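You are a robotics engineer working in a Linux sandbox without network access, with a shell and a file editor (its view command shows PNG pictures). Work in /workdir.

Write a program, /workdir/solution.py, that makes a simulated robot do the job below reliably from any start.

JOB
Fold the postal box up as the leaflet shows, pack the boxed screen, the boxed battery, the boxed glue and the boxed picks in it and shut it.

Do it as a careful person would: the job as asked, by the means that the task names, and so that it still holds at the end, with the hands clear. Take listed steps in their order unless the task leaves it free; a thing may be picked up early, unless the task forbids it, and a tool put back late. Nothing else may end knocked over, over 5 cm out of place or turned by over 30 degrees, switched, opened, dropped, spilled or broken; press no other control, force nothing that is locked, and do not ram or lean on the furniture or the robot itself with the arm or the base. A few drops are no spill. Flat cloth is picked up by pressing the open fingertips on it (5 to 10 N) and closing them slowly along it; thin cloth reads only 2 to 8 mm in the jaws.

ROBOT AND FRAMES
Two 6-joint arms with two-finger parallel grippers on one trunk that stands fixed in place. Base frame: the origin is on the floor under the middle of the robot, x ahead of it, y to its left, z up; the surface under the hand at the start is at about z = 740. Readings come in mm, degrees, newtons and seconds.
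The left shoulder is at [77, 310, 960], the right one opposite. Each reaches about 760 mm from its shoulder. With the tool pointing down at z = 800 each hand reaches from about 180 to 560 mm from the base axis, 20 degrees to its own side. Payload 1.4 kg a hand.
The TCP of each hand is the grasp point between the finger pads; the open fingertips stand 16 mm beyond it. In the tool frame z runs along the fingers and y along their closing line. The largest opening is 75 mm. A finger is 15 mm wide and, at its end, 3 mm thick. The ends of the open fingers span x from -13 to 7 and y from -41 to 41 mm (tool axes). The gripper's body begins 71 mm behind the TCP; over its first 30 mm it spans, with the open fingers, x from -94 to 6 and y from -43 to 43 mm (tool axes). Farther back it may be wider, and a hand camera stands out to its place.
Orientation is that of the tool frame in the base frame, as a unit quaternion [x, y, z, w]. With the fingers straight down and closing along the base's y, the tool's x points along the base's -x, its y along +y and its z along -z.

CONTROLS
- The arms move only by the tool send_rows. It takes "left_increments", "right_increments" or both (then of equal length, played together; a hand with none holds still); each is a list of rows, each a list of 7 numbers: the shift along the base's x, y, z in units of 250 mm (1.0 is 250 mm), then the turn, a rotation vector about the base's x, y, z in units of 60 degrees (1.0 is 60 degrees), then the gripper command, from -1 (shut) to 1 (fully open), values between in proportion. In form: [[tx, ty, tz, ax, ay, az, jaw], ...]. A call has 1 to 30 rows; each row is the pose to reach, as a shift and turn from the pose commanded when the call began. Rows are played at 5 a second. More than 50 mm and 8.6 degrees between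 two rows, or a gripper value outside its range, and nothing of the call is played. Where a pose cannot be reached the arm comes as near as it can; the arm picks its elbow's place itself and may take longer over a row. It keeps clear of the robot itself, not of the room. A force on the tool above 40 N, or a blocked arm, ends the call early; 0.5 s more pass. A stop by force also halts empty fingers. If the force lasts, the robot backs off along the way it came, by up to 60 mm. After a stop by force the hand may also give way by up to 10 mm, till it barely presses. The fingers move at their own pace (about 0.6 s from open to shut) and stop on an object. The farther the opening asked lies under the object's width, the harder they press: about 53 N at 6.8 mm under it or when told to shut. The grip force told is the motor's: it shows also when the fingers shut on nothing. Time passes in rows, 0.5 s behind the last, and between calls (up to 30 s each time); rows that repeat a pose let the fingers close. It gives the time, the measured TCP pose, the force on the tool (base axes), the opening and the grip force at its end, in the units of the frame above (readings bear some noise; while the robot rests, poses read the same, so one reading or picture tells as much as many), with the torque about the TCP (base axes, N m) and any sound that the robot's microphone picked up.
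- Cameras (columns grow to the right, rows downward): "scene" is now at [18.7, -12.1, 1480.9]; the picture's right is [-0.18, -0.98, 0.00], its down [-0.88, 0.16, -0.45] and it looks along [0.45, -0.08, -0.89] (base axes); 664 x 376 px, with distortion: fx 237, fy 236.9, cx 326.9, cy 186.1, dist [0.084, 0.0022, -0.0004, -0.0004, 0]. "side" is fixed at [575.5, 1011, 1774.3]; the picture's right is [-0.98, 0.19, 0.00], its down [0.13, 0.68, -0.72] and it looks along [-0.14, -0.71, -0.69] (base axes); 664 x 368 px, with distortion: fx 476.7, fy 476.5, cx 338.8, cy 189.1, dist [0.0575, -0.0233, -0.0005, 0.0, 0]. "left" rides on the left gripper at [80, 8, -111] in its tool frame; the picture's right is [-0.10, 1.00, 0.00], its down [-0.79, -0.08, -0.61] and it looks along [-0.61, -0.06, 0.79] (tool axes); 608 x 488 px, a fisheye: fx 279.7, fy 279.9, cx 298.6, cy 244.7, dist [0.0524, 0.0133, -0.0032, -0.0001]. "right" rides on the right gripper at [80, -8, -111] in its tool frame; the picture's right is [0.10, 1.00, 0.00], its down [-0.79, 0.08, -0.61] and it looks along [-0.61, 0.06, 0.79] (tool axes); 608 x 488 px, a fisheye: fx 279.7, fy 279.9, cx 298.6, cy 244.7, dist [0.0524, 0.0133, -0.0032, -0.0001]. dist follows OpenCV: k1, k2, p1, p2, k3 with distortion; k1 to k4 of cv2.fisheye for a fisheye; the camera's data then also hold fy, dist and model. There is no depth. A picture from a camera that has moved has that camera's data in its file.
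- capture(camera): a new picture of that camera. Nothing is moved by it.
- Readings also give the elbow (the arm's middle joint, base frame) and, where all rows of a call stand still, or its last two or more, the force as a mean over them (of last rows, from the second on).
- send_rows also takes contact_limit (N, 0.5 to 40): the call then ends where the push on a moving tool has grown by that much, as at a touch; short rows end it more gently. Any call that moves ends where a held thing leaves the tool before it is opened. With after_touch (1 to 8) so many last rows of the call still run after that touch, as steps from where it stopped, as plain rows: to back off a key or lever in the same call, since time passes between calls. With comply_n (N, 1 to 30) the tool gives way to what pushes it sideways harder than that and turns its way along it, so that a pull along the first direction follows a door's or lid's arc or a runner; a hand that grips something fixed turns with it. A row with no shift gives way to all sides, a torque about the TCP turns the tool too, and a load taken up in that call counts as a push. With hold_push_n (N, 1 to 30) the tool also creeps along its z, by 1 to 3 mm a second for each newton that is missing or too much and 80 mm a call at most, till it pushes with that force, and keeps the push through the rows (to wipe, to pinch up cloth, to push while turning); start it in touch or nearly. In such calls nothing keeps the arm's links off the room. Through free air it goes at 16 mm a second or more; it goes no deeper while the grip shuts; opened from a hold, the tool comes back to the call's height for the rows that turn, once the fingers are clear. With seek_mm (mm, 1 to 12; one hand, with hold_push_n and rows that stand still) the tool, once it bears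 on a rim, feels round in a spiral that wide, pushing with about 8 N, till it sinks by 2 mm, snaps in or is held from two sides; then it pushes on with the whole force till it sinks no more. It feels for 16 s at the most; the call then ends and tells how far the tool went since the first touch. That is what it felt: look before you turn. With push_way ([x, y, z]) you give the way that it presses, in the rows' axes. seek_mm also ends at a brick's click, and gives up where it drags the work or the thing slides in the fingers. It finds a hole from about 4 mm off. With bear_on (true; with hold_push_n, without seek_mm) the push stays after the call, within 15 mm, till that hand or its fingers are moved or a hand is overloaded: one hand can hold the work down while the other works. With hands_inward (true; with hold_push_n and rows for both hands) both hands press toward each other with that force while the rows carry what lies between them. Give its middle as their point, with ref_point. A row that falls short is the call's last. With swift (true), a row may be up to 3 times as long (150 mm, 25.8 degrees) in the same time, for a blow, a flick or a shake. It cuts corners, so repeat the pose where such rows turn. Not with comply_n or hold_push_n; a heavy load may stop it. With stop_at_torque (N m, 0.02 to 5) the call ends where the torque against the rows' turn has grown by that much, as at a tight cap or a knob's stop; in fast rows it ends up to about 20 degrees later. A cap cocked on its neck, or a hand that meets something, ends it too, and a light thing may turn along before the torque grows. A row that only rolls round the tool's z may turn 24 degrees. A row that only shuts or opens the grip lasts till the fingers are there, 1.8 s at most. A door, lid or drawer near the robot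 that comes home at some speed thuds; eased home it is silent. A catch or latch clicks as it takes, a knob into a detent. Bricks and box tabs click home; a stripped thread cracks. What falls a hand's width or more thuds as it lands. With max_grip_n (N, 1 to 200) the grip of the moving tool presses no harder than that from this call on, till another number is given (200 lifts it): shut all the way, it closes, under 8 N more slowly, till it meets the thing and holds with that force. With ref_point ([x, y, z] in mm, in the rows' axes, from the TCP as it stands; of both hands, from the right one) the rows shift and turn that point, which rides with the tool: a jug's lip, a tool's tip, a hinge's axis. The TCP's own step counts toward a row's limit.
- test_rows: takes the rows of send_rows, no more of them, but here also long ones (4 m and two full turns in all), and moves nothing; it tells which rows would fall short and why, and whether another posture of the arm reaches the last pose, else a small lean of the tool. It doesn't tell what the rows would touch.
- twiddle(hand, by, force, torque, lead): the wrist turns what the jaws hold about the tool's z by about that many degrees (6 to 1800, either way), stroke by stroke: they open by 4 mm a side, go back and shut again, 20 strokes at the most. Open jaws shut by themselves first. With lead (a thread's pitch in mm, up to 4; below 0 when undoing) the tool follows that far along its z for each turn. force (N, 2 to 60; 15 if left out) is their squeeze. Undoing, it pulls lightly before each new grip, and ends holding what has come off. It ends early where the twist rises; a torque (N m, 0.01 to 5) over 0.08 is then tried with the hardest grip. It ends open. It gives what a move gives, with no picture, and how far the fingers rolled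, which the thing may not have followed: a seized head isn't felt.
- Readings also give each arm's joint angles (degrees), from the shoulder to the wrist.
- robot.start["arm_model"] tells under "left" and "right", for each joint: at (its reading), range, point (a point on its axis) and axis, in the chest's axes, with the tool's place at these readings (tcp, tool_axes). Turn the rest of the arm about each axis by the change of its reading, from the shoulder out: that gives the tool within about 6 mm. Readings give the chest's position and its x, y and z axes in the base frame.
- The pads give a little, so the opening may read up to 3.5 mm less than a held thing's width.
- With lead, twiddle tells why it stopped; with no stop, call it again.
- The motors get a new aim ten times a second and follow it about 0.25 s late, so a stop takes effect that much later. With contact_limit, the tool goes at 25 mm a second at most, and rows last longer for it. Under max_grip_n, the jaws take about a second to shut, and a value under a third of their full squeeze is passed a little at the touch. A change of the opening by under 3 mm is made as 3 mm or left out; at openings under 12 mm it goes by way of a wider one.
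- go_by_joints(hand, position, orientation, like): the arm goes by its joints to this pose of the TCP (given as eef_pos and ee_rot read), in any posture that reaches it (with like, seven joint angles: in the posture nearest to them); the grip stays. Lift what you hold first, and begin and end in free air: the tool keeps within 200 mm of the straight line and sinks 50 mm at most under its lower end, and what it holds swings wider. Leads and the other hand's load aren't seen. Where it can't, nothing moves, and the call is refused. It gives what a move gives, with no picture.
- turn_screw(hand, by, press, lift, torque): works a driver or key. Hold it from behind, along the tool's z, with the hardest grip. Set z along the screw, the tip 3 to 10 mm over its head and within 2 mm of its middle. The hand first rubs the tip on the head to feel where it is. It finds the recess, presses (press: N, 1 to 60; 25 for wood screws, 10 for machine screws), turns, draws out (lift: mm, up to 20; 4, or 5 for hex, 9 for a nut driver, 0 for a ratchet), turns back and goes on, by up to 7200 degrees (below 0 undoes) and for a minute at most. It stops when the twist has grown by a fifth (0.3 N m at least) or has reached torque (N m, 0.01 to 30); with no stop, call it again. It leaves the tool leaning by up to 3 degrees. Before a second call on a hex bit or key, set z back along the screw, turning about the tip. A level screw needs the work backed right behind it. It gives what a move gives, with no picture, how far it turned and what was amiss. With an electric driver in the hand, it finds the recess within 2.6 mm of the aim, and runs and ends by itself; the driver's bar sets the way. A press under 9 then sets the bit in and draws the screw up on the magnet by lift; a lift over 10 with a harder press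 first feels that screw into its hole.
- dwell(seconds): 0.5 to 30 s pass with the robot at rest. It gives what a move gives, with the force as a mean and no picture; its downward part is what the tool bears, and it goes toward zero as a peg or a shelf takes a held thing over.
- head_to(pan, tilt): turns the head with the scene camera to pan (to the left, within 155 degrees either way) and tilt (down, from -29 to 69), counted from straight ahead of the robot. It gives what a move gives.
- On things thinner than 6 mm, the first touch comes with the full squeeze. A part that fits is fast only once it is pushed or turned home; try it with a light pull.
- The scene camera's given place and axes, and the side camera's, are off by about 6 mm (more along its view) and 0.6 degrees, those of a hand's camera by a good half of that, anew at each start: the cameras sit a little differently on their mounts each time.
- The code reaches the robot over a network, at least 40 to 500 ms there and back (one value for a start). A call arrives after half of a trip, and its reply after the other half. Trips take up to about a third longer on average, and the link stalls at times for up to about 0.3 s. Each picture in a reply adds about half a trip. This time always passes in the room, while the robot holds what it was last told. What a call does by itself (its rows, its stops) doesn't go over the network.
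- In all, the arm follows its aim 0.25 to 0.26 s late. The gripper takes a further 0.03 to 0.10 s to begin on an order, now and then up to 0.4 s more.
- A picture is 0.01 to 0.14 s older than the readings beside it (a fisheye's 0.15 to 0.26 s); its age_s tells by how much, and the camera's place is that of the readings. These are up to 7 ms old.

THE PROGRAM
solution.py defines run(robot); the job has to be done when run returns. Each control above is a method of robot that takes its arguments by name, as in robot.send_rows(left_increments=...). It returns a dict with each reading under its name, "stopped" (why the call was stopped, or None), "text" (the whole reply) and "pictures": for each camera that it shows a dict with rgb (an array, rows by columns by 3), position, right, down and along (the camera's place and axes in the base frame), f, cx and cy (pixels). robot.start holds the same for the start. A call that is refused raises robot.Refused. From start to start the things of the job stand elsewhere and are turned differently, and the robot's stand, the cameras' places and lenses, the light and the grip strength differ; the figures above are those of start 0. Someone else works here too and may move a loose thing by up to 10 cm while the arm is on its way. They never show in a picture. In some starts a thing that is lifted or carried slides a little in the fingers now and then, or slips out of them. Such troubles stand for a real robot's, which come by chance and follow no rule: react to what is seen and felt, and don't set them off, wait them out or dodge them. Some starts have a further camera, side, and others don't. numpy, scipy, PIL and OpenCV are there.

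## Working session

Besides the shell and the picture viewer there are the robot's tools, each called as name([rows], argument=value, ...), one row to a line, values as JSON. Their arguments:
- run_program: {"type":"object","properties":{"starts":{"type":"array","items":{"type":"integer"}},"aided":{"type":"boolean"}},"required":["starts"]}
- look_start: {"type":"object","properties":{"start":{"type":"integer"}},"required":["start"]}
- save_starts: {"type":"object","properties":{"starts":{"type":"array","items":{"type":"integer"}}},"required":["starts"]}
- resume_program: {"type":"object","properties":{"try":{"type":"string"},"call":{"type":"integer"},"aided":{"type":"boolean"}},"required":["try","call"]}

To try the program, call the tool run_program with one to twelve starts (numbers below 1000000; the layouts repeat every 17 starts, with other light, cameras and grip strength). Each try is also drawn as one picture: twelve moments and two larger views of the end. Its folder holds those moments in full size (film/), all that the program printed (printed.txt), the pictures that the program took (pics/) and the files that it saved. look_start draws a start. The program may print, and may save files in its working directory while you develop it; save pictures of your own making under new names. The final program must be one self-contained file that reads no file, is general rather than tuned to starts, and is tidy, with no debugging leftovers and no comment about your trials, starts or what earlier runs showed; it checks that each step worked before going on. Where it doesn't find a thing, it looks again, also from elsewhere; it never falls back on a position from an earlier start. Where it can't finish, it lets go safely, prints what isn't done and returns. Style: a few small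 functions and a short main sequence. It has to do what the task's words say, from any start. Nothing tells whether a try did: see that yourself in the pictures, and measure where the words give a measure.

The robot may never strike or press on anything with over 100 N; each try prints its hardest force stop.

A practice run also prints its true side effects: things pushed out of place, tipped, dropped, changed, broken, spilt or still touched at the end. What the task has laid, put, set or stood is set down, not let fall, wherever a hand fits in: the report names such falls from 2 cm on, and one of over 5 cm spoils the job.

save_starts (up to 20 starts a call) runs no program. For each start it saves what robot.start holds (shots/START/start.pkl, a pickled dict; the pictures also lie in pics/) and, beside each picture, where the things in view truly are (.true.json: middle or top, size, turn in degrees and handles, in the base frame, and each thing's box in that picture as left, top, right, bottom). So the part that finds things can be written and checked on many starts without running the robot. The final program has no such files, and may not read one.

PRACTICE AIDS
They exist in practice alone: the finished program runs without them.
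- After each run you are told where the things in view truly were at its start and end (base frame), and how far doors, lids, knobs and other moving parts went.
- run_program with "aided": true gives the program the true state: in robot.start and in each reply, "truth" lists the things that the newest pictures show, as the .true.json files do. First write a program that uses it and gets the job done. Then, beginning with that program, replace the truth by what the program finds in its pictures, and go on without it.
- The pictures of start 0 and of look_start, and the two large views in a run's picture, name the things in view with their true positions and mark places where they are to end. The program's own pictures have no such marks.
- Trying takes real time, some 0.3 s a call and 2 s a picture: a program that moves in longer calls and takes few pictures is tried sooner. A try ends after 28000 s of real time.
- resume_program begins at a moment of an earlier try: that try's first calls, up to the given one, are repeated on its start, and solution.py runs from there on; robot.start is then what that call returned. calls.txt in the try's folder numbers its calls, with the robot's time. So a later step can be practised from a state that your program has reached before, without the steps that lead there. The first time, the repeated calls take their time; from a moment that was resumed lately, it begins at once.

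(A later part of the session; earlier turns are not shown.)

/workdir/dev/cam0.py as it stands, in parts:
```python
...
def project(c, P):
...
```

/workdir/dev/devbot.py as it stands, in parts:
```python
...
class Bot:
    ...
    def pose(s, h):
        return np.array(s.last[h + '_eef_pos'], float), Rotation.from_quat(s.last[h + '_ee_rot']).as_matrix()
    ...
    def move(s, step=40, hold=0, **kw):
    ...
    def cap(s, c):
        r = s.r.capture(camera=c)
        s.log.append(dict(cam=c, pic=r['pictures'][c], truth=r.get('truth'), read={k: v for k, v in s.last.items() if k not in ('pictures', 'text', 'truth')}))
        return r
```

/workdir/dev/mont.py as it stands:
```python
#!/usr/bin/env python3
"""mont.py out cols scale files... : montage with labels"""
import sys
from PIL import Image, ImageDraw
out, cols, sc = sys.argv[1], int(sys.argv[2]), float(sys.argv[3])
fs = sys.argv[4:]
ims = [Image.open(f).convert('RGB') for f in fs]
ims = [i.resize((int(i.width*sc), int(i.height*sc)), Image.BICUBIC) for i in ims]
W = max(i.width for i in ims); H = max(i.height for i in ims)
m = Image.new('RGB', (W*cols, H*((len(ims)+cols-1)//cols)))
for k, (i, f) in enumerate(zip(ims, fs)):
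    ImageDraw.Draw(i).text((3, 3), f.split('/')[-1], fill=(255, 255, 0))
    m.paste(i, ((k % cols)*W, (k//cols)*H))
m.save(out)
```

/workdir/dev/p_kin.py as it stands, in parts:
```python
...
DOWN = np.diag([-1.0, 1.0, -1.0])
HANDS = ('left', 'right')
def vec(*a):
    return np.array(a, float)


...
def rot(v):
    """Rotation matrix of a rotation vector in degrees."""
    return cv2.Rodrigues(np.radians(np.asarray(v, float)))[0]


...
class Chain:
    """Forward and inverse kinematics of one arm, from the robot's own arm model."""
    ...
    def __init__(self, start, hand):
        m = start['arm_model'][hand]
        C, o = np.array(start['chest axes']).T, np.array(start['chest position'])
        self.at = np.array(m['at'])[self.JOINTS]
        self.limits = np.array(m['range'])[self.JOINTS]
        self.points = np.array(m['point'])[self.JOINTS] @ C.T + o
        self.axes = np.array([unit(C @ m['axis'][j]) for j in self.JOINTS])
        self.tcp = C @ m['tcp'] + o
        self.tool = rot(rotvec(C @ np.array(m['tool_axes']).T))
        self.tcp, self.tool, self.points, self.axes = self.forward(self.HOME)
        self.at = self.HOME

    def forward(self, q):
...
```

run_program(starts=[3,2], aided=true)

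```text
start 3: the program ran to its end; ended at 171 s after 97 calls; force stops 0; side effects: none; picture: runs/003_start3/film.png
truly, at the start (base frame, mm): postal box middle [392.0, 3.0, 741.0], turned -178.0 degrees; boxed screen middle [368.0, 476.0, 749.0], turned -108.0 degrees; postal box inside top [392.0, 1.0, 743.0], turned -178.0 degrees; boxed battery middle [463.0, 255.0, 749.0], turned -101.0 degrees; boxed glue middle [468.0, -470.0, 750.0], turned 94.0 degrees; boxed picks middle [319.0, -384.0, 748.0], turned 47.0 degrees; postal box right back ear middle [270.0, -106.0, 741.0], turned to 0.0 degrees (shut 90.0, open 0.0); postal box right lid wing middle [283.0, -210.0, 741.0], turned to 0.0 degrees (shut 90.0, open 0.0); postal box back wall middle [395.0, -103.0, 741.0], turned to -0.0 degrees (shut 90.0, open 0.0); postal box lid middle [399.0, -203.0, 741.0], turned to 0.0 degrees (shut 90.0, open 0.0); postal box right side middle [266.0, -1.0, 741.0], turned to 0.0 degrees (shut 90.0, open 0.0); postal box lid flap middle [402.0, -299.0, 741.0], turned to 0.0 degrees (shut 90.0, open 0.0); postal box left lid wing middle [514.0, -202.0, 741.0], turned to 0.0 degrees (shut 90.0, open 0.0); postal box left back ear middle [521.0, -98.0, 741.0], turned to 0.0 degrees (shut 90.0, open 0.0); postal box right front ear middle [262.0, 106.0, 741.0], turned to -0.0 degrees (shut 90.0, open 0.0); postal box left side middle [517.0, 7.0, 741.0], turned to 0.0 degrees (shut 90.0, open 0.0)
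truly, at the end (base frame, mm): postal box middle [392.0, 3.0, 741.0], turned -178.0 degrees; boxed screen middle [368.0, 476.0, 749.0], turned -108.0 degrees; postal box inside top [392.0, 1.0, 743.0], turned -178.0 degrees; boxed battery middle [463.0, 255.0, 749.0], turned -101.0 degrees; boxed glue middle [468.0, -470.0, 750.0], turned 94.0 degrees; boxed picks middle [319.0, -384.0, 748.0], turned 47.0 degrees; postal box lid flap middle [402.0, -299.0, 741.0], turned to 0.0 degrees (shut 90.0, open 0.0); postal box right lid wing middle [283.0, -210.0, 741.0], turned to 0.0 degrees (shut 90.0, open 0.0); postal box lid middle [399.0, -203.0, 741.0], turned to 0.0 degrees (shut 90.0, open 0.0); postal box inner wall middle [386.0, 163.0, 741.0], turned to 0.0 degrees (shut 90.0, open 0.0); postal box wall top middle [387.0, 136.0, 741.0], turned to -0.0 degrees (shut 90.0, open 0.0); postal box left lid wing middle [514.0, -202.0, 741.0], turned to 0.0 degrees (shut 90.0, open 0.0); postal box right front ear middle [262.0, 106.0, 741.0], turned to -0.0 degrees (shut 90.0, open 0.0); postal box front wall middle [388.0, 109.0, 741.0], turned to -0.0 degrees (shut 90.0, open 0.0); postal box right back ear middle [270.0, -106.0, 741.0], turned to 0.0 degrees (shut 90.0, open 0.0); postal box back wall middle [395.0, -103.0, 741.0], turned to -0.0 degrees (shut 90.0, open 0.0)
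truly, parts that move: postal box right back ear turns from 90 (shut) to 0 (open) degrees: 0 at the start, 0 to 0 on the way, 0 at the end; postal box right lid wing turns from 90 (shut) to 0 (open) degrees: 0 at the start, 0 to 0 on the way, 0 at the end; postal box back wall turns from 90 (shut) to 0 (open) degrees: -0 at the start, -0 to -0 on the way, -0 at the end; postal box lid turns from 90 (shut) to 0 (open) degrees: 0 at the start, 0 to 0 on the way, 0 at the end; postal box right side turns from 90 (shut) to 0 (open) degrees: 0 at the start, 0 to 0 on the way, 0 at the end; postal box lid flap turns from 90 (shut) to 0 (open) degrees: 0 at the start, 0 to 0 on the way, 0 at the end; postal box left lid wing turns from 90 (shut) to 0 (open) degrees: 0 at the start, 0 to 0 on the way, 0 at the end; postal box left back ear turns from 90 (shut) to 0 (open) degrees: 0 at the start, 0 to 0 on the way, 0 at the end
 22.5 807.3] err [-1.7 -1.4  1.7] rot [-0.   0.3  0.5] F [-1.3, -1.5, -0.3] None n 6 t 94.7
right cmd [444.5 116.6 806.8] err [-0.5 -1.1 -1. ] rot [-0.2  0.5 -0.4] F [-0.2, -1.5, 0.7] None n 9 t 98.5
right cmd [ 332.  -155.9  829.1] err [ 1.2  0.6 -0.9] rot [-0.1 -0.2  0.2] F [0.5, 0.7, -0.4] None n 11 t 102.7
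right cmd [363.2 -94.1 856.1] err [-0.6  0.6 -0.7] rot [ 0.1  0.2 -0.2] F [0.6, 0.5, 0.0] None n 11 t 106.8
right cmd [343.7 -27.8 811.9] err [ 0.8 -0.2  1.3] rot [-0.2 -0.2  0.1] F [-1.4, -1.0, 0.8] None n 9 t 110.5
right cmd [ 456.  -125.8  799.3] err [-0.5  0.5  0.7] rot [ 0.4 -0.1  0.2] F [-1.1, -1.1, 0.3] None n 7 t 113.9
right cmd [ 396.7 -146.2  848.3] err [ 1.2 -0.3  0.3] rot [-0.3  0.  -0.3] F [1.4, -0.1, 0.3] None n 3 t 116.4
right cmd [ 453.2 -118.5  804.3] err [ 0.  -0.3  0.5] rot [ 0.6  0.1 -0.4] F [-0.9, -0.2, 0.4] None n 11 t 120.5
right cmd [344.5 -75.  835.3] err [ 0.1 -1.5 -1.3] rot [-0.6  0.1  0.3] F [1.0, 0.3, -0.7] None n 7 t 123.8
right cmd [474.8  49.5 847.8] err [ 0.9 -0.1  0.2] rot [ 0.1 -0.3  0.1] F [-1.8, -0.8, 0.8] None n 5 t 126.8
right cmd [407.3  61.9 862.1] err [-0.5  0.   1.6] rot [ 0.1 -0.   0.3] F [-0.4, -1.1, 0.5] None n 12 t 131.1
right cmd [357.3 -45.5 862.3] err [-0.1 -0.7 -0.1] rot [-0.3 -0.2  0.4] F [2.0, 0.8, -0.1] None n 6 t 134.3
right cmd [339.8  55.  792.6] err [ 0.4 -0.2  2.9] rot [-0.4 -0.   0.4] F [0.3, -0.6, 0.3] None n 4 t 137.0
right cmd [315.6  45.3 797.7] err [-0.2  0.1  0.8] rot [0.5 0.  0.3] F [1.8, 0.8, -1.0] None n 1 t 139.1
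right cmd [401.6 -32.4 824.1] err [1.4 0.4 0.6] rot [-0.1 -0.5 -0.1] F [-1.4, -0.6, -0.1] None n 11 t 143.2
right cmd [425.9  -8.8 854.1] err [-1.2 -0.2 -1.6] rot [ 0.1  0.5 -0.2] F [1.2, 1.4, -0.8] None n 9 t 147.0
right cmd [ 353.2 -120.6  805. ] err [-0.1 -0.7 -0.7] rot [-0.4  0.1 -0.1] F [0.3, 0.8, -0.2] None n 4 t 149.7
right cmd [ 381.3 -123.   825.8] err [ 0.8 -0.5  0.9] rot [ 0.  -0.2  0.3] F [-2.1, -1.2, -0.8] None n 5 t 152.7
right cmd [328.6  37.9 829.7] err [-0.7 -0.2  1.8] rot [ 0.3  0.2 -0.1] F [0.0, -0.2, -0.4] None n 11 t 156.8
right cmd [355.7  81.5 864.2] err [-1.2 -1.4 -0.9] rot [-0.4  0.4  0.3] F [-0.9, -0.8, -0.1] None n 12 t 161.2
right cmd [448.1  90.4 812.8] err [-1.3  0.4 -0.8] rot [ 0.2  0.3 -0.1] F [-0.8, -1.8, 1.2] None n 6 t 164.3
right cmd [ 330. -150.  900.] err [ 2.1 -0.2 -0.8] rot [-0.2 -0.3  0.5] F [1.8, 1.3, -0.2] None n 9 t 167.8
right cmd [ 300. -450. 1000.] err [-0.6 -0.8  3.3] rot [-0.1 -0.1  0. ] F [-1.8, 0.6, -0.2] None n 8 t 170.5

start 2: the program ran to its end; ended at 126 s after 97 calls; force stops 0; side effects: none; picture: runs/003_start2/film.png
truly, at the start (base frame, mm): postal box middle [372.0, 58.0, 741.0], turned -169.0 degrees; boxed screen middle [305.0, 399.0, 749.0], turned 44.0 degrees; postal box inside top [373.0, 56.0, 743.0], turned -169.0 degrees; boxed battery middle [478.0, 397.0, 749.0], turned 138.0 degrees; boxed glue middle [504.0, -370.0, 750.0], turned 60.0 degrees; boxed picks middle [299.0, -331.0, 748.0], turned 87.0 degrees; postal box inner wall middle [342.0, 215.0, 741.0], turned to 0.0 degrees (shut 90.0, open 0.0); postal box wall top middle [347.0, 188.0, 741.0], turned to -0.0 degrees (shut 90.0, open 0.0); postal box right lid wing middle [298.0, -170.0, 741.0], turned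 to 0.0 degrees (shut 90.0, open 0.0); postal box right back ear middle [269.0, -69.0, 741.0], turned to 0.0 degrees (shut 90.0, open 0.0); postal box front wall middle [352.0, 162.0, 741.0], turned to -0.0 degrees (shut 90.0, open 0.0); postal box back wall middle [392.0, -46.0, 741.0], turned to -0.0 degrees (shut 90.0, open 0.0); postal box lid middle [411.0, -145.0, 741.0], turned to 0.0 degrees (shut 90.0, open 0.0); postal box left front ear middle [475.0, 187.0, 741.0], turned to -0.0 degrees (shut 90.0, open 0.0); postal box right side middle [249.0, 34.0, 741.0], turned to 0.0 degrees (shut 90.0, open 0.0); postal box lid flap middle [429.0, -239.0, 741.0], turned to 0.0 degrees (shut 90.0, open 0.0)
truly, at the end (base frame, mm): postal box middle [372.0, 58.0, 741.0], turned -169.0 degrees; boxed screen middle [305.0, 399.0, 749.0], turned 44.0 degrees; postal box inside top [373.0, 56.0, 743.0], turned -169.0 degrees; boxed battery middle [478.0, 397.0, 749.0], turned 138.0 degrees; boxed glue middle [504.0, -370.0, 750.0], turned 60.0 degrees; boxed picks middle [299.0, -331.0, 748.0], turned 87.0 degrees; postal box inner wall middle [342.0, 215.0, 741.0], turned to 0.0 degrees (shut 90.0, open 0.0); postal box lid flap middle [429.0, -239.0, 741.0], turned to 0.0 degrees (shut 90.0, open 0.0); postal box wall top middle [347.0, 188.0, 741.0], turned to -0.0 degrees (shut 90.0, open 0.0); postal box right lid wing middle [298.0, -170.0, 741.0], turned to 0.0 degrees (shut 90.0, open 0.0); postal box front wall middle [352.0, 162.0, 741.0], turned to -0.0 degrees (shut 90.0, open 0.0); postal box left front ear middle [475.0, 187.0, 741.0], turned to -0.0 degrees (shut 90.0, open 0.0); postal box lid middle [411.0, -145.0, 741.0], turned to 0.0 degrees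 (shut 90.0, open 0.0); postal box right front ear middle [229.0, 140.0, 741.0], turned to -0.0 degrees (shut 90.0, open 0.0)
truly, parts that move: postal box inner wall turns from 90 (shut) to 0 (open) degrees: 0 at the start, 0 to 0 on the way, 0 at the end; postal box wall top turns from 90 (shut) to 0 (open) degrees: -0 at the start, -0 to -0 on the way, -0 at the end; postal box right lid wing turns from 90 (shut) to 0 (open) degrees: 0 at the start, 0 to 0 on the way, 0 at the end; postal box right back ear turns from 90 (shut) to 0 (open) degrees: 0 at the start, 0 to 0 on the way, 0 at the end; postal box front wall turns from 90 (shut) to 0 (open) degrees: -0 at the start, -0 to -0 on the way, -0 at the end; postal box back wall turns from 90 (shut) to 0 (open) degrees: -0 at the start, -0 to -0 on the way, -0 at the end; postal box lid turns from 90 (shut) to 0 (open) degrees: 0 at the start, 0 to 0 on the way, 0 at the end; postal box left front ear turns from 90 (shut) to 0 (open) degrees: -0 at the start, -0 to -0 on the way, -0 at the end
 69.6
right cmd [314.1 -50.1 814.1] err [-0.7  1.4 -0.5] rot [0.1 0.6 0.4] F [0.6, 1.1, 0.4] None n 7 t 71.9
right cmd [ 266.  -106.6  808.3] err [0.8 0.8 1.1] rot [-0.2 -0.1  0. ] F [-0.7, -0.9, 0.3] None n 6 t 74.0
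right cmd [ 325.3 -125.3  857.1] err [-2.   0.9 -2. ] rot [-0.   0.5 -0.5] F [0.5, 0.8, -0.5] None n 14 t 77.8
right cmd [412.7 -27.3 801.6] err [-0.8 -0.2  2.2] rot [ 0.  -0.  -0.1] F [-0.1, 0.8, 0.7] None n 5 t 79.7
right cmd [ 345.8 -106.6  865.1] err [ 0.5 -0.5  2.5] rot [-0.1 -0.3 -0.1] F [-0.2, 0.0, 1.1] None n 8 t 82.2
right cmd [275.1 -80.5 813.2] err [-2.1  1.   0.5] rot [ 0.6 -0.3  0.3] F [-0.6, -0.1, 1.6] None n 5 t 84.1
right cmd [391.8  49.3 796.2] err [-0.8 -0.8  1.6] rot [-0.1 -0.1 -0.4] F [-1.8, -1.1, 0.4] None n 6 t 86.2
right cmd [297.6  62.4 806.7] err [ 0.3 -1.7  0.8] rot [-0.2  0.1  0.3] F [-0.4, -0.2, -0.4] None n 4 t 88.0
right cmd [365.  -37.9 805. ] err [ 0.5 -2.2 -1.4] rot [-0.3  0.3 -0.2] F [1.0, 0.7, -0.2] None n 4 t 89.7
right cmd [ 361.7 -120.5  857.6] err [-0.1 -1.9 -2. ] rot [-0.6 -0.   0.1] F [-0.2, -0.2, -0.1] None n 9 t 92.4
right cmd [338.2  77.5 807.3] err [-2.6  0.6 -0.5] rot [-0.2  0.1 -0. ] F [-1.1, -1.6, 1.2] None n 6 t 94.5
right cmd [424.5 171.6 806.8] err [-2.4 -0.1  0.7] rot [-0.1  0.1 -0.2] F [0.6, -0.7, 0.2] None n 9 t 97.2
right cmd [ 312.  -100.9  829.1] err [-0.2  1.   0.7] rot [-0.4 -0.7  0.1] F [0.0, 0.8, 0.2] None n 11 t 100.3
right cmd [343.2 -39.1 856.1] err [ 0.1 -0.2 -0.1] rot [-0.1  0.3 -0.3] F [0.3, -1.7, 0.1] None n 11 t 103.4
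right cmd [323.7  27.2 811.9] err [ 0.9 -1.6  0.7] rot [ 0.  -0.3  0.4] F [0.7, -0.7, 0.7] None n 9 t 106.1
right cmd [376.7 -91.2 848.3] err [-0.9  0.2  0.1] rot [0.1 0.2 0.2] F [0.4, 1.4, -0.7] None n 6 t 108.3
right cmd [433.2 -63.5 804.3] err [-0.9 -0.8  0.6] rot [ 0.1  0.1 -0.2] F [-0.6, -0.2, 0.1] None n 11 t 111.4
right cmd [324.5 -20.  835.3] err [ 1.2 -0.2 -0.3] rot [-0.3  0.2  0.3] F [0.7, 1.8, -0.1] None n 7 t 113.7
right cmd [454.8 104.5 847.8] err [ 0.4 -0.8 -3.1] rot [-0.1 -0.5 -0.1] F [-2.0, -0.3, 0.6] None n 5 t 115.6
right cmd [387.3 116.9 862.1] err [1.2 1.5 0.6] rot [ 0.2 -0.   0.3] F [-1.9, -1.2, -0.1] None n 12 t 118.9
right cmd [337.3   9.5 862.3] err [ 0.  -1.1 -0.9] rot [-0.5 -0.2  0.2] F [-0.1, -0.1, -0.5] None n 6 t 121.0
right cmd [ 330. -150.  900.] err [-1.8  2.2 -0.7] rot [-0.   0.4 -0.1] F [1.3, 0.6, -0.6] None n 11 t 124.0
right cmd [ 300. -450. 1000.] err [ 0.1  2.4 -1.3] rot [-0.1 -0.1 -0.2] F [-0.5, 0.6, -1.1] None n 8 t 126.1
```

```bash
cd /workdir/dev; cat > fit0.py <<'EOF'
from p_kin import *
from cam0 import project
import pickle
from scipy.optimize import least_squares
from scipy.ndimage import map_coordinates, gaussian_filter
np.set_printoptions(precision=2, suppress=True, linewidth=200)
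# half outline x>=0, counter-clockwise from the front
HALF = [(0,-182.5),(35,-182.5),(35,-185.5),(69,-185.5),(69,-182.5),(95,-182.5),(97,-129),(101,-129),
        (103,-138),(138,-138),(148,-120),(148.5,-79),(150,-79),(150,78),(148.5,78),(148,118),(138,136),(103,136),
        (99,135),(110,140),(121,150),(131,164),(139,182),(139,264),(99,277),(97,283),(92,283),(80,323),(0,323)]
SKIP = {1,3,6,7,11,13,17,24,25}
def samples(half, step=4):
    P, N, S = [], [], []
    for sg in (1, -1):
        for i in range(len(half)-1):
            if i in SKIP: continue
            a, b = np.array(half[i], float), np.array(half[i+1], float); L = np.linalg.norm(b-a); t = (b-a)/L
            n = max(1, int((L-4)/step))
            for u in (np.arange(n)+0.5)/n:
                p = a + t*(2 + u*(L-4))
                P.append([sg*p[0], p[1], 3]); N.append([sg*t[1], -t[0], 0]); S.append(i + u*0.999)
    return np.array(P), np.array(N), np.array(S)
def camTR(c): return c['position'], np.array([c['right'], c['down'], c['along']]).T
def setcam(c, p, R):
    d = dict(c); d['position'] = p; d['right'], d['down'], d['along'] = R.T; return d
def edges(c, img, dark, P, N, reach):
    uv = project(c, P); T = np.cross(N, Z)
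    t = project(c, P + T) - uv; n = np.stack([-t[:,1], t[:,0]], 1); n /= np.linalg.norm(n, axis=1)[:,None]
    n *= np.sign(((project(c, P+N) - uv)*n).sum(1))[:,None]
    s = np.arange(-reach-3, reach+3.01, 0.5)
    q = uv[:,None] + s[None,:,None]*n[:,None]
    pr = map_coordinates(img, [q[...,1], q[...,0]], order=1, cval=np.nan)
    dk = map_coordinates(dark, [q[...,1], q[...,0]], order=0, cval=1)
    g = np.nan_to_num(pr[:,:-2] - pr[:,2:]); g[dk[:,1:-1] > 0] = 0
    g[:, :4] = g[:, -4:] = 0
    k = g.argmax(1); i = np.arange(len(k)); k = np.clip(k, 1, g.shape[1]-2)
    a, b, cc = g[i,k-1], g[i,k], g[i,k+1]
    off = s[k+1] + 0.25*(a-cc)/np.minimum(a-2*b+cc, -1e-6)
    ok = (b > 5) & (a > 0) & (cc > 0)
    return ok, uv + off[:,None]*n, n
def prep(c):
    rgb = c['rgb'].astype(np.float32)
    img = gaussian_filter(rgb[...,2], 0.7)
    v = cv2.GaussianBlur(rgb.max(2), (0,0), 1.5)
    d = (v < 0.42*np.percentile(v, 90)).astype(np.uint8)
    d = cv2.morphologyEx(d, cv2.MORPH_OPEN, np.ones((4,4)))
    return img, cv2.dilate(d, np.ones((9,9)))
def fitcam(c, P, N):
    img, dark = prep(c); p0, R0 = camTR(c); x = np.zeros(6)
    for reach in (22, 14, 8, 4, 3):
        ok, q, n = edges(setcam(c, p0+x[:3], rot(x[3:])@R0), img, dark, P, N, reach)
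        f = lambda x: np.r_[((project(setcam(c, p0+x[:3], rot(x[3:])@R0), P[ok]) - q[ok])*n[ok]).sum(1), x[:3]/30, x[3:]/6]
        r = least_squares(f, x, loss='cauchy', f_scale=reach/5); x = r.x
    return x, ok, q, n, r
if __name__ == '__main__':
    import sys
    out = []
    P0, N0, S = samples(HALF)
    for run, (bx, by, yaw) in (('003_start3', (392,3,-178)), ('003_start2', (372,58,-169))):
        st, log = pickle.load(open(f'../runs/{run}/log.pkl','rb'))
        B = rot(Z*yaw); P = P0@B.T + vec(bx,by,740); N = N0@B.T
        for e in log:
            c = e['pic']; x, ok, q, n, r = fitcam(c, P, N)
            p0, R0 = camTR(c); c2 = setcam(c, p0+x[:3], rot(x[3:])@R0)
            res = ((q - project(c2, P))*n).sum(1); sc = ((project(c2, P+N) - project(c2, P))*n).sum(1)
            out.append(dict(run=run, cam=e['cam'], read=e['read'], c={k:v for k,v in c.items() if k!='rgb'}, x=x, ok=ok, q=q, n=n, res=res, sc=sc))
    for i in range(len(HALF)-1):
        if i in SKIP: continue
        m = S.astype(int) == i
        u = np.concatenate([S[m & o['ok']] % 1 for o in out if o['cam'] != 'scene']); d = np.concatenate([(o['res']/o['sc'])[m & o['ok']] for o in out if o['cam'] != 'scene'])
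        print(i, HALF[i], HALF[i+1], len(u), np.array([np.median(d[(u>=a)&(u<a+0.34)]) for a in (0, .33, .66)]))
    for o in out[::6]: print(o['cam'], o['x'], o['ok'].sum(), np.median(np.abs(o['res'][o['ok']])))
    pickle.dump(out, open('/tmp/fits.pkl','wb'))
EOF
python3 fit0.py 2>&1 | grep -v -i warn
```

```text
  return _methods._mean(a, axis=axis, dtype=dtype,
  ret = ret.dtype.type(ret / rcount)
0 (0, -182.5) (35, -182.5) 896 [-0.06 -0.06 -0.04]
2 (35, -185.5) (69, -185.5) 834 [-0.74 -0.06 -0.06]
4 (69, -182.5) (95, -182.5) 583 [ 0.25 -0.01  0.03]
5 (95, -182.5) (97, -129) 1382 [1.14 1.52 1.89]
8 (103, -138) (138, -138) 808 [0.17 0.13 0.1 ]
9 (138, -138) (148, -120) 432 [-0.12 -0.37 -0.68]
10 (148, -120) (148.5, -79) 994 [-0.07 -0.23 -0.42]
12 (150, -79) (150, 78) 4306 [-0.03  0.07  0.18]
14 (148.5, 78) (148, 118) 1077 [-0.07  0.27  0.37]
15 (148, 118) (138, 136) 464 [-1.06 -0.77 -0.5 ]
16 (138, 136) (103, 136) 722 [-1.95 -1.87 -1.85]
18 (99, 135) (110, 140) 219 [-0.42   nan -0.05]
19 (110, 140) (121, 150) 225 [ 0.09   nan -0.18]
20 (121, 150) (131, 164) 334 [-0.51 -0.66 -0.86]
21 (131, 164) (139, 182) 326 [-0.81 -0.51 -0.23]
22 (139, 182) (139, 264) 1801 [-0.68 -0.6  -0.63]
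23 (139, 264) (99, 277) 762 [-1.87 -1.22 -0.63]
26 (92, 283) (80, 323) 685 [1.44 1.47 1.41]
27 (80, 323) (0, 323) 1316 [0.6  0.61 0.59]
scene [ -8.68  -5.32 -10.16  -0.08   0.03  -0.16] 350 0.2510398958269091
left [ 8.66  8.05 10.02  1.58  3.66  0.23] 211 0.3640374989588999
left [12.79 11.07  5.54  3.45  2.91 -0.11] 206 0.3241281537763038
left [15.7  11.19  0.91  2.69  2.61 -0.31] 252 0.38190428269266735
right [-2.58  1.58 -2.85  1.03 -0.53 -0.93] 164 0.1546106665879749
right [-4.23  3.45 -3.02  0.66 -1.47 -1.37] 218 0.31419840877496374
right [-0.63 -0.83 -2.85  0.33 -1.14 -1.48] 249 0.25190560748283974
right [-5.9   0.21 -5.09  0.81 -1.34 -1.77] 167 0.22490563722682747
left [ 0.72  1.96  0.7  -0.25  0.37 -0.48] 304 0.34647907877810646
left [ 1.18  0.61  2.48 -0.49  0.13 -0.29] 262 0.23039215257367532
left [-0.8   4.3  -0.45 -0.84  0.12  0.65] 180 0.2822812948927224
left [ 2.54  1.29  0.53 -0.24  0.93 -0.83] 226 0.29544164613033164
right [-10.05  -8.89  -2.49   1.42  -0.58  -1.58] 155 0.339928953741876
right [-12.29  -1.37   2.61  -0.34   0.03  -2.86] 247 0.3504103016430997
right [-10.91   2.79   0.57  -0.24  -0.46  -2.72] 239 0.27022477607251755
```

```bash
cd /workdir/dev; python3 - <<'EOF'
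import re
s=open('fit0.py').read()
new='''HALF = [(0,-182.5),(37,-182.5),(37,-185.5),(69,-185.5),(69,-182.5),(96,-182.5),(99,-129),(101,-129),
        (103,-138),(138,-138),(147.7,-119),(148.2,-79),(150,-79),(150,78),(148.2,78),(148.2,115.5),(138.5,134),(103,134),
        (99,135.5),(110,140),(120.7,150.2),(130.2,164.5),(138.4,182),(138.4,262),(99,276.8),(97,283),(93.6,283),(81.3,323.6),(0,323.6)]
SKIP'''
s=re.sub(r'HALF = \[.*?\nSKIP',lambda m:new,s,flags=re.S)
open('fit0.py','w').write(s)
EOF
python3 fit0.py 2>&1 | grep -v -i warn | grep '^[0-9]' | cut -d'[' -f2 | tr '\n' '|'; echo
cat > errm.py <<'EOF'
from fit0 import *
out = pickle.load(open('/tmp/fits.pkl','rb'))
P0, N0, S = samples(HALF)
G = vec(0,0,-9.81)
def gtorque(ch, q):
    p, R, pts, axs = ch.forward(q)
    knot = p - R @ vec(44, 0, 166.3)
    ms = [(2, (pts[1]+pts[2])/2, 1.4), (3, (pts[2]+pts[3])/2, 1.0), (4, (pts[3]+knot)/2, 0.45), (5, knot + R[:,2]*20, 0.4), (6, p + R @ vec(-44,0,-85), 0.6), (6, p + R@vec(60,0,-111), 0.08)]
    return np.array([sum(np.cross((c-pts[j])/1000, m*G) @ axs[j] for k, c, m in ms if k > j) for j in range(6)])
for run, B0 in (('003_start3', (392,3,-178)), ('003_start2', (372,58,-169))):
  st, _ = pickle.load(open(f'../runs/{run}/log.pkl','rb'))
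  B = rot(Z*B0[2]); P = P0@B.T + vec(B0[0],B0[1],740)
  for h in HANDS:
    ch = Chain(st, h); D = []; qprev = None
    for o in out:
        if o['run'] != run or o['cam'] != h: continue
        p = np.array(o['read'][h+'_eef_pos']); R = Rotation.from_quat(o['read'][h+'_ee_rot']).as_matrix()
        q = np.array(o['read'][h+'_joint angles'])[ch.JOINTS]
        cp, cR = camTR(o['c'])
        m = o['ok'] & (np.abs(o['res']) < 1.2)
        D.append(dict(q=q, o=o, m=m, tau=gtorque(ch, q), lp=R.T@(cp-p), lR=R.T@cR, p=p, R=R, dq=np.sign(q-qprev) if qprev is not None else np.zeros(6))); qprev = q
    print(run, h, 'fk-read', np.std([ch.forward(d['q'])[0]-d['p'] for d in D],0), np.mean([ch.forward(d['q'])[0]-d['p'] for d in D],0), 'mount', np.mean([d['lp'] for d in D],0))
    def model(x, d):
        dq = x[:6] + np.r_[0, x[12:17]]*d['tau'] + x[17:23]*np.tanh(d['tau']/0.1)*vec(0,0,0,1,1,1) + x[23:29]*d['dq']
        p0, R0 = ch.forward(d['q'])[:2]; p1, R1 = ch.forward(d['q']+dq)[:2]
        Rt = R1@R0.T@d['R']; pt = d['p'] + p1 - p0
        return pt + Rt@(d['lp']+x[6:9]), Rt@rot(x[9:12])@d['lR'], pt
    for name, use in (('off', np.r_[0:12]), ('off+comp', np.r_[0:17]), ('+play', np.r_[0:17, 20:23]), ('+dir', np.r_[0:17, 20:29])):
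        def f(y):
            x = np.zeros(32); x[use] = y[:-3]; x[29:] = y[-3:]; r = []
            Pb = P0@rot(Z*(B0[2]+x[31])).T + vec(B0[0]+x[29],B0[1]+x[30],740)
            for d in D:
                c = setcam(d['o']['c'], *model(x, d)[:2]); m = d['m']
                r.append(((project(c, Pb[m]) - d['o']['q'][m])*d['o']['n'][m]).sum(1)[::3])
            return np.r_[np.concatenate(r), x[:6]/3, x[6:9]/3, x[9:12]/0.5, x[12:29]/2, x[29:]*5]
        r = least_squares(f, np.zeros(len(use)+3)); print('  ', name, 'rms px %.2f' % np.std(r.fun), r.x[:-3])
EOF
python3 errm.py
```

```text
-0.01 -0.01  0.  ]|-0.18 -0.05 -0.03]| 0.28 -0.02  0.02]|0.08 0.19 0.26]|0.16 0.14 0.12]|-0.08 -0.08 -0.09]| 0.13  0.   -0.19]|-0.08  0.02  0.1 ]|0.01 0.15 0.18]|-0.42 -0.28 -0.12]|-0.07 -0.04 -0.02]|  nan -0.04   nan]| 0.02   nan -0.19]|-0.22 -0.26 -0.3 ]|-0.21 -0.05  0.09]|-0.39 -0.35 -0.32]|-0.37 -0.08  0.02]|-0.13  0.01  0.07]|0.33 0.44 0.49]|
003_start3 left fk-read [0.3  0.18 0.26] [-0.11 -0.06  0.14] mount [  80.47    8.14 -110.35]
   off rms px 1.78 [-2.4   0.85 -0.04  3.4  -0.93 -0.12 -0.52  0.28 -4.25 -0.24  0.06  0.54]
   off+comp rms px 1.49 [-2.32  1.46 -1.34  3.67 -0.8  -0.44  0.08 -0.07 -2.97 -0.19 -0.03  0.19 -0.04  0.13  0.61 -0.22  3.99]
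   +play rms px 1.47 [-2.31  1.5  -1.55  3.71 -0.75 -0.52  0.01  0.01 -3.07 -0.12  0.02  0.15 -0.04  0.18  0.09 -0.09 -0.47  0.18 -0.03  0.39]
   +dir rms px 1.27 [-2.26  1.56 -1.8   3.92 -0.78 -0.56 -0.4   0.17 -2.54 -0.13  0.06  0.12 -0.03  0.13  0.36 -0.71 -0.09  0.13  0.23 -0.33 -0.17 -0.05  0.01 -0.04 -0.01 -0.09]
003_start3 right fk-read [0.17 0.22 0.19] [-0.06 -0.22  0.17] mount [  80.64   -7.44 -110.92]
   off rms px 1.21 [-0.29  0.09  0.77 -1.75 -0.25  1.28 -0.46  0.75 -1.69  0.31 -0.26  0.01]
   off+comp rms px 0.97 [-0.22 -1.58  1.45 -1.75 -0.12  1.22 -1.2  -0.21  0.97  0.1  -0.17 -0.04  0.1  -0.04  0.54  0.15 -3.54]
   +play rms px 0.94 [-0.23 -1.48  1.44 -1.74 -0.13  1.21 -1.16  0.02  0.51  0.12 -0.16 -0.02  0.1  -0.06  0.23 -0.47 -0.63  0.12  0.12 -0.33]
   +dir rms px 0.91 [-0.19 -1.57  1.49 -1.76 -0.07  1.17 -1.08  0.13  0.53  0.05 -0.19  0.02  0.11 -0.08  0.27 -0.75 -0.91  0.1   0.13 -0.33 -0.02  0.01  0.06  0.02 -0.05 -0.05]
003_start2 left fk-read [0.19 0.23 0.21] [ 0.12 -0.24 -0.16] mount [  80.38    7.8  -110.1 ]
   off rms px 1.07 [-0.69  0.17  0.64 -0.57 -1.11 -0.49 -1.7  -2.59 -3.74 -0.14  0.18 -0.  ]
   off+comp rms px 0.87 [-0.67  0.06  0.06 -0.15 -1.07 -0.54 -1.36 -2.31 -1.48 -0.11  0.1   0.06  0.01  0.03  0.53  0.12  2.86]
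   +play rms px 0.84 [-0.68  0.05 -0.03 -0.11 -1.06 -0.5  -1.42 -2.21 -1.35 -0.08  0.12  0.1   0.    0.05  0.15  0.04 -0.24  0.16  0.03  0.3 ]
   +dir rms px 0.75 [-0.69 -0.09  0.29 -0.01 -1.09 -0.5  -1.44 -2.15 -1.15 -0.09  0.13  0.1   0.02 -0.05  0.35 -0.11 -0.04  0.11  0.05  0.08 -0.02 -0.11 -0.08 -0.07 -0.09 -0.09]
003_start2 right fk-read [0.22 0.24 0.27] [ 0.11 -0.28 -0.2 ] mount [  80.19   -8.66 -110.71]
   off rms px 1.23 [-0.21  0.3   0.67 -0.72  0.17  2.92  2.07  2.92 -5.32  0.38 -0.12  0.07]
   off+comp rms px 1.07 [-0.26 -2.05  1.79 -0.81  0.2   2.83  0.31  2.22 -0.86  0.26  0.21  0.05  0.11 -0.02  0.62  0.99 -4.49]
   +play rms px 1.03 [-0.28 -1.97  1.76 -0.8   0.14  2.79  0.41  2.25 -1.28  0.27  0.21  0.05  0.11 -0.04  0.46 -0.8  -0.13  0.07  0.39 -0.64]
   +dir rms px 0.99 [-0.28 -1.77  1.73 -0.82  0.12  2.86  0.44  2.46 -1.72  0.3   0.2   0.05  0.1  -0.05  0.42 -1.   -0.56  0.07  0.42 -0.93 -0.02 -0.02 -0.02 -0.   -0.   -0.17]
```

```bash
cd /workdir/dev; cat > tips0.py <<'EOF'
from fit0 import *
def tips(rgb):
    out = []
    for u0, v0 in ((225, 212), (372, 212)):
        p = rgb[v0-30:v0+25, u0-28:u0+28].astype(np.float32).mean(2)
        p = cv2.resize(p, None, fx=4, fy=4, interpolation=cv2.INTER_CUBIC)
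        lo, hi = np.percentile(p, 4), np.percentile(p, 55)
        n, lab = cv2.connectedComponents((p < (lo+hi)/2).astype(np.uint8))
        k = np.bincount(lab[-1][lab[-1] > 0], minlength=1).argmax()
        v, u = np.nonzero(lab == k); m = v <= v.min() + 8
        out.append([u0-28 + (u[m].mean()+0.5)/4-0.5, v0-30 + (v.min())/4-0.5])
    return np.array(out)
if __name__ == '__main__':
  for h in HANDS:
    T = []
    for s in range(17):
        st = pickle.load(open(f'../shots/{s}/start.pkl','rb')); c = st['pictures'][h]
        T.append(tips(c['rgb']).ravel())
    T = np.array(T); print(h, np.median(T, 0), 1.48*np.median(np.abs(T-np.median(T,0)),0), c['cx'], c['cy'], c['dist'])
    p = np.array(st[h+'_eef_pos']); R = Rotation.from_quat(st[h+'_ee_rot']).as_matrix()
    cp, cR = camTR(c); print(R.T@(cp-p), (R.T@cR).T.ravel())
    f = lambda x: (project(c, p + np.array([[x[0], x[3]-x[1], x[2]], [x[0], x[3]+x[1], x[2]]])@R.T).ravel() - np.median(T,0))
    print(least_squares(lambda x: f([x[0], x[1], 16, x[2]]), [0, 39, 0]).x)
    for run in ('003_start3','003_start2'):
        st, log = pickle.load(open(f'../runs/{run}/log.pkl','rb'))
EOF
python3 tips0.py
cat p_kin.py devbot.py - > ../solution.py <<'EOF'

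import sys, io
def run(robot):
    old = sys.stdout; sys.stdout = open('log.txt', 'w')
    try: main(robot)
    finally: sys.stdout.close(); sys.stdout = old
def main(robot):
    b = Bot(robot)
    # geometry: right hand in view of the left camera
    b.move(left=(vec(330, 300, 950), rot(-Z*90)@DOWN), right=(vec(380, -100, 850), DOWN))
    Rl = rot(-X*45) @ rot(-Z*90) @ DOWN
    b.move(left=(vec(370, 130, 900), Rl, 1))
    for yaw, jaw in ((0, 1), (0, -1), (90, -1), (90, 1), (45, 1)):
        b.move(right=(vec(380, -100, 850), rot(Z*yaw)@DOWN, jaw), hold=5); b.cap('left')
    b.move(left=(vec(330, 300, 950), rot(-Z*90)@DOWN))
    R = rot(Z*40)@DOWN
    b.move(right=(vec(380, -20, 780), R, -1), hold=4)
    for z in (765, 760, 757, 754, 750, 745, 740, 730, 740, 750, 760, 770):
        b.move(right=(vec(380, -20, z), R), hold=2); print('   ', b.last['right_wrist_torque'], b.last['right_joint angles'])
    print('small steps')
    for x in (381, 382, 383, 384, 385, 384, 383, 382, 381, 380):
        b.move(right=(vec(x, -20, 770), R))
    print('contact limit')
    r = b.move(right=(vec(380, -20, 730), R), step=4, contact_limit=3); print(r['text'][:600])
    b.cmd['right'] = b.pose('right')
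    b.move(right=(b.cmd['right'][0], b.cmd['right'][1]), hold=2)
    b.move(right=(b.cmd['right'][0]+Z*20, b.cmd['right'][1]), hold=2)
    print('hold push')
    b.move(right=(vec(380, -20, 762), R))
    r = b.move(right=(vec(380, -20, 762), R), hold=10, hold_push_n=8, bear_on=True); print(r['text'][:300])
    r = robot.dwell(seconds=1); print(r['right_eef_pos'], r['right_contact_force'])
    b.cmd['right'] = b.pose('right')
    b.move(right=(b.cmd['right'][0], b.cmd['right'][1]), hold=2)
    b.move(right=(b.cmd['right'][0]+Z*20, b.cmd['right'][1]), hold=2)
    print(robot.test_rows(right_increments=[[0,0,0,0,0,0,1],[3,0,0,0,0,0,1]]))
    pickle.dump((robot.start, b.log), open('log.pkl', 'wb'))
EOF
```

```text
left [227.26 215.5  371.54 203.5 ] [4.12 2.96 3.97 3.33] 298.6 244.7 [ 0.05  0.01 -0.   -0.  ]
[  80.31    7.94 -110.2 ] [-0.1   1.   -0.   -0.79 -0.08 -0.61 -0.61 -0.06  0.79]
[ 6.54 38.5   0.84]
right [224.89 203.75 371.03 216.  ] [3.55 2.59 3.51 2.22] 298.6 244.7 [ 0.05  0.01 -0.   -0.  ]
[  79.63   -6.72 -110.94] [ 0.1   1.   -0.   -0.79  0.07 -0.61 -0.61  0.06  0.79]
[ 5.26 39.28  0.92]
```

run_program(starts=[3])

```text
start 3: the program ran to its end; ended at 76 s after 45 calls; force stops 0; side effects: none; picture: runs/004_start3/film.png
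truly, at the start (base frame, mm): postal box middle [392.0, 3.0, 741.0], turned -178.0 degrees; boxed screen middle [368.0, 476.0, 749.0], turned -108.0 degrees; postal box inside top [392.0, 1.0, 743.0], turned -178.0 degrees; boxed battery middle [463.0, 255.0, 749.0], turned -101.0 degrees; boxed glue middle [468.0, -470.0, 750.0], turned 94.0 degrees; boxed picks middle [319.0, -384.0, 748.0], turned 47.0 degrees; postal box right back ear middle [270.0, -106.0, 741.0], turned to 0.0 degrees (shut 90.0, open 0.0); postal box right lid wing middle [283.0, -210.0, 741.0], turned to 0.0 degrees (shut 90.0, open 0.0); postal box back wall middle [395.0, -103.0, 741.0], turned to -0.0 degrees (shut 90.0, open 0.0); postal box lid middle [399.0, -203.0, 741.0], turned to 0.0 degrees (shut 90.0, open 0.0); postal box right side middle [266.0, -1.0, 741.0], turned to 0.0 degrees (shut 90.0, open 0.0); postal box lid flap middle [402.0, -299.0, 741.0], turned to 0.0 degrees (shut 90.0, open 0.0); postal box left lid wing middle [514.0, -202.0, 741.0], turned to 0.0 degrees (shut 90.0, open 0.0); postal box left back ear middle [521.0, -98.0, 741.0], turned to 0.0 degrees (shut 90.0, open 0.0); postal box right front ear middle [262.0, 106.0, 741.0], turned to -0.0 degrees (shut 90.0, open 0.0); postal box left side middle [517.0, 7.0, 741.0], turned to 0.0 degrees (shut 90.0, open 0.0)
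truly, at the end (base frame, mm): postal box middle [392.0, 3.0, 742.0], turned -178.0 degrees; boxed screen middle [368.0, 476.0, 749.0], turned -108.0 degrees; postal box inside top [392.0, 1.0, 743.0], turned -178.0 degrees; boxed battery middle [463.0, 255.0, 749.0], turned -101.0 degrees; boxed glue middle [468.0, -470.0, 750.0], turned 94.0 degrees; boxed picks middle [319.0, -384.0, 748.0], turned 47.0 degrees; postal box back wall middle [395.0, -103.0, 742.0], turned to 0.0 degrees (shut 90.0, open 0.0); postal box right side middle [266.0, -1.0, 742.0], turned to 0.0 degrees (shut 90.0, open 0.0); postal box front wall middle [388.0, 109.0, 741.0], turned to -0.0 degrees (shut 90.0, open 0.0); postal box right back ear middle [270.0, -106.0, 742.0], turned to 0.0 degrees (shut 90.0, open 0.0); postal box left side middle [517.0, 7.0, 742.0], turned to 0.0 degrees (shut 90.0, open 0.0); postal box wall top middle [387.0, 136.0, 741.0], turned to 0.0 degrees (shut 90.0, open 0.0); postal box left back ear middle [521.0, -98.0, 742.0], turned to 0.0 degrees (shut 90.0, open 0.0); postal box right front ear middle [262.0, 106.0, 742.0], turned to 0.0 degrees (shut 90.0, open 0.0); postal box lid middle [399.0, -203.0, 742.0], turned to -0.0 degrees (shut 90.0, open 0.0); postal box inner wall middle [386.0, 163.0, 741.0], turned to 0.0 degrees (shut 90.0, open 0.0)
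truly, parts that move: postal box right back ear turns from 90 (shut) to 0 (open) degrees: 0 at the start, 0 to 0 on the way, 0 at the end; postal box right lid wing turns from 90 (shut) to 0 (open) degrees: 0 at the start, 0 to 0 on the way, 0 at the end; postal box back wall turns from 90 (shut) to 0 (open) degrees: -0 at the start, -0 to -0 on the way, 0 at the end; postal box lid turns from 90 (shut) to 0 (open) degrees: 0 at the start, 0 to 0 on the way, -0 at the end; postal box right side turns from 90 (shut) to 0 (open) degrees: 0 at the start, 0 to 0 on the way, 0 at the end; postal box lid flap turns from 90 (shut) to 0 (open) degrees: 0 at the start, 0 to 0 on the way, 0 at the end; postal box left lid wing turns from 90 (shut) to 0 (open) degrees: 0 at the start, 0 to 0 on the way, 0 at the end; postal box left back ear turns from 90 (shut) to 0 (open) degrees: 0 at the start, 0 to 0 on the way, 0 at the end
```

```bash
cd /workdir/runs/004_start3; grep -v '^left_\|^right_[ewfj]\|^chest\|^head\|joints allow' log.txt | tail -n +9 | cut -c1-330 | grep -v '^    '; python3 /workdir/dev/mont.py /tmp/a.png 3 1 $(ls pics/*_left.png | tail -5)
```

```text
left cmd [330. 300. 950.] err [-0.5  0.4 -2. ] rot [-0.5 -0.2  0.2] F [0.2, -1.1, -0.3] None n 6 t 26.4
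right cmd [380. -20. 780.] err [0.5 0.2 2.6] rot [0.1 0.1 0.2] F [-2.0, -0.9, 0.5] None n 3 t 29.0
right cmd [380. -20. 765.] err [0.9 0.4 2.9] rot [0.1 0.1 0.2] F [0.8, -0.9, 1.5] None n 1 t 30.6
right cmd [380. -20. 760.] err [0.  0.3 2.7] rot [0.1 0.1 0.2] F [0.5, -0.5, 0.2] None n 1 t 32.2
right cmd [380. -20. 757.] err [0.2 0.2 3.5] rot [0.1 0.1 0.2] F [0.5, -0.5, 5.1] None n 1 t 33.8
right cmd [380. -20. 754.] err [ 0.2 -0.2  6. ] rot [0.  0.3 0.2] F [1.8, 1.5, 8.6] None n 1 t 35.4
right cmd [380. -20. 750.] err [-0.1 -0.4  9. ] rot [0.  0.3 0.1] F [1.6, 1.6, 14.3] None n 1 t 37.0
right cmd [380. -20. 745.] err [-0.5 -0.6 13. ] rot [-0.   0.5  0.1] F [0.7, -0.2, 22.5] None n 1 t 38.6
right cmd [380. -20. 740.] err [-1.8 -2.  16.6] rot [-0.5  0.7  0.1] F [0.0, 0.3, 27.0] None n 1 t 40.2
right cmd [380. -20. 730.] err [-4.3 -3.4 21.4] rot [-1.1  1.4  0.2] F [0.6, 0.1, 33.9] None n 1 t 41.8
right cmd [380. -20. 740.] err [-2.6 -1.7 16.6] rot [-0.4  0.7  0.2] F [2.5, 1.4, 25.2] None n 1 t 43.4
right cmd [380. -20. 750.] err [-0.8 -0.2  9. ] rot [0.1 0.1 0.2] F [2.1, 2.5, 15.7] None n 1 t 45.0
right cmd [380. -20. 760.] err [-0.1  0.1  0.6] rot [0.2 0.2 0.2] F [0.7, 0.6, 2.6] None n 1 t 46.6
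right cmd [380. -20. 770.] err [-0.1 -0.1 -2.5] rot [0.1 0.1 0.2] F [1.9, 1.5, -1.3] None n 1 t 48.2
small steps
right cmd [381. -20. 770.] err [-0.5 -0.6 -2.2] rot [0.1 0.1 0.1] F [-0.1, 0.0, -1.2] None n 1 t 49.4
right cmd [382. -20. 770.] err [-0.5 -0.4 -0.9] rot [ 0.2  0.2 -0. ] F [-0.9, -1.7, -0.2] None n 1 t 50.6
right cmd [383. -20. 770.] err [ 0.4  0.1 -0.1] rot [ 0.3 -0.  -0.1] F [0.4, -0.1, 0.4] None n 1 t 51.8
right cmd [384. -20. 770.] err [0.3 0.9 0.8] rot [ 0.3 -0.  -0.1] F [-2.0, -1.1, -0.2] None n 1 t 53.0
right cmd [385. -20. 770.] err [0.2 0.8 0.4] rot [ 0.3 -0.  -0.1] F [-1.7, -1.3, -0.3] None n 1 t 54.2
right cmd [384. -20. 770.] err [1.4 1.  0.5] rot [ 0.4 -0.1 -0.2] F [-1.5, 0.1, -0.2] None n 1 t 55.4
right cmd [383. -20. 770.] err [ 0.6  0.4 -0.5] rot [ 0.1  0.1 -0.1] F [1.5, 0.0, 0.3] None n 1 t 56.6
right cmd [382. -20. 770.] err [-0.7 -0.1 -1.2] rot [-0.   0.4 -0. ] F [1.2, 1.7, -0.8] None n 1 t 57.8
right cmd [381. -20. 770.] err [ 0.1 -0.3 -1.3] rot [-0.   0.4 -0. ] F [1.0, 1.1, -0.9] None n 1 t 59.0
right cmd [380. -20. 770.] err [-1.1 -1.3 -1.4] rot [-0.2  0.4  0.1] F [0.5, 1.5, 0.2] None n 1 t 60.2
contact limit
right cmd [380. -20. 730.] err [ 0.1 -0.8 30.7] rot [0.2 0.2 0.1] F [-0.2, -0.6, 2.3] stopped in row 5 (right hand): the force on the tool changed by as much as was asked; the commanded pose now lies on the row's line, as far along as the tool got n 10 t 62.2
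t: 62.2
right_contact_force: [-0.2, -0.6, 2.3]
right cmd [380.1 -20.8 760.7] err [0. 0. 0.] rot [0. 0. 0.] F [0.3, -0.6, 0.3] None n 1 t 63.8
right cmd [380.1 -20.8 780.7] err [-0.7  0.2 -3. ] rot [-0.1  0.1  0. ] F [-0.7, 0.1, -0.8] None n 1 t 65.3
hold push
right cmd [380. -20. 762.] err [0.6 0.4 1.1] rot [0.2 0.2 0.1] F [0.6, -0.2, 1.5] None n 1 t 66.5
right cmd [380. -20. 762.] err [ 0.  -0.3 -2.1] rot [0.1 0.1 0.1] F [1.5, 1.0, 8.6] None n 1 t 69.7
t: 69.7
[380.0, -20.3, 759.9] [1.7, 1.1, 8.0]
right cmd [380.  -20.3 759.9] err [0. 0. 0.] rot [0. 0. 0.] F [1.5, 1.2, 9.2] None n 1 t 73.3
right cmd [380.  -20.3 779.9] err [ 0.1 -0.4 -7.4] rot [-0.4 -0.3  0.1] F [0.3, -0.2, -0.3] None n 1 t 74.9
{'stopped': None, 'text': "right hand would fall short: row 2 (row 2: the arm can't take that pose from this posture; short by 667.0 mm and 0.0 degrees; no clear posture reaches the last pose from here)", 'right hand would fall short': "row 2 (row 2: the arm can't take that pose from this posture; short by 667.0 mm and 0.0 degre
```

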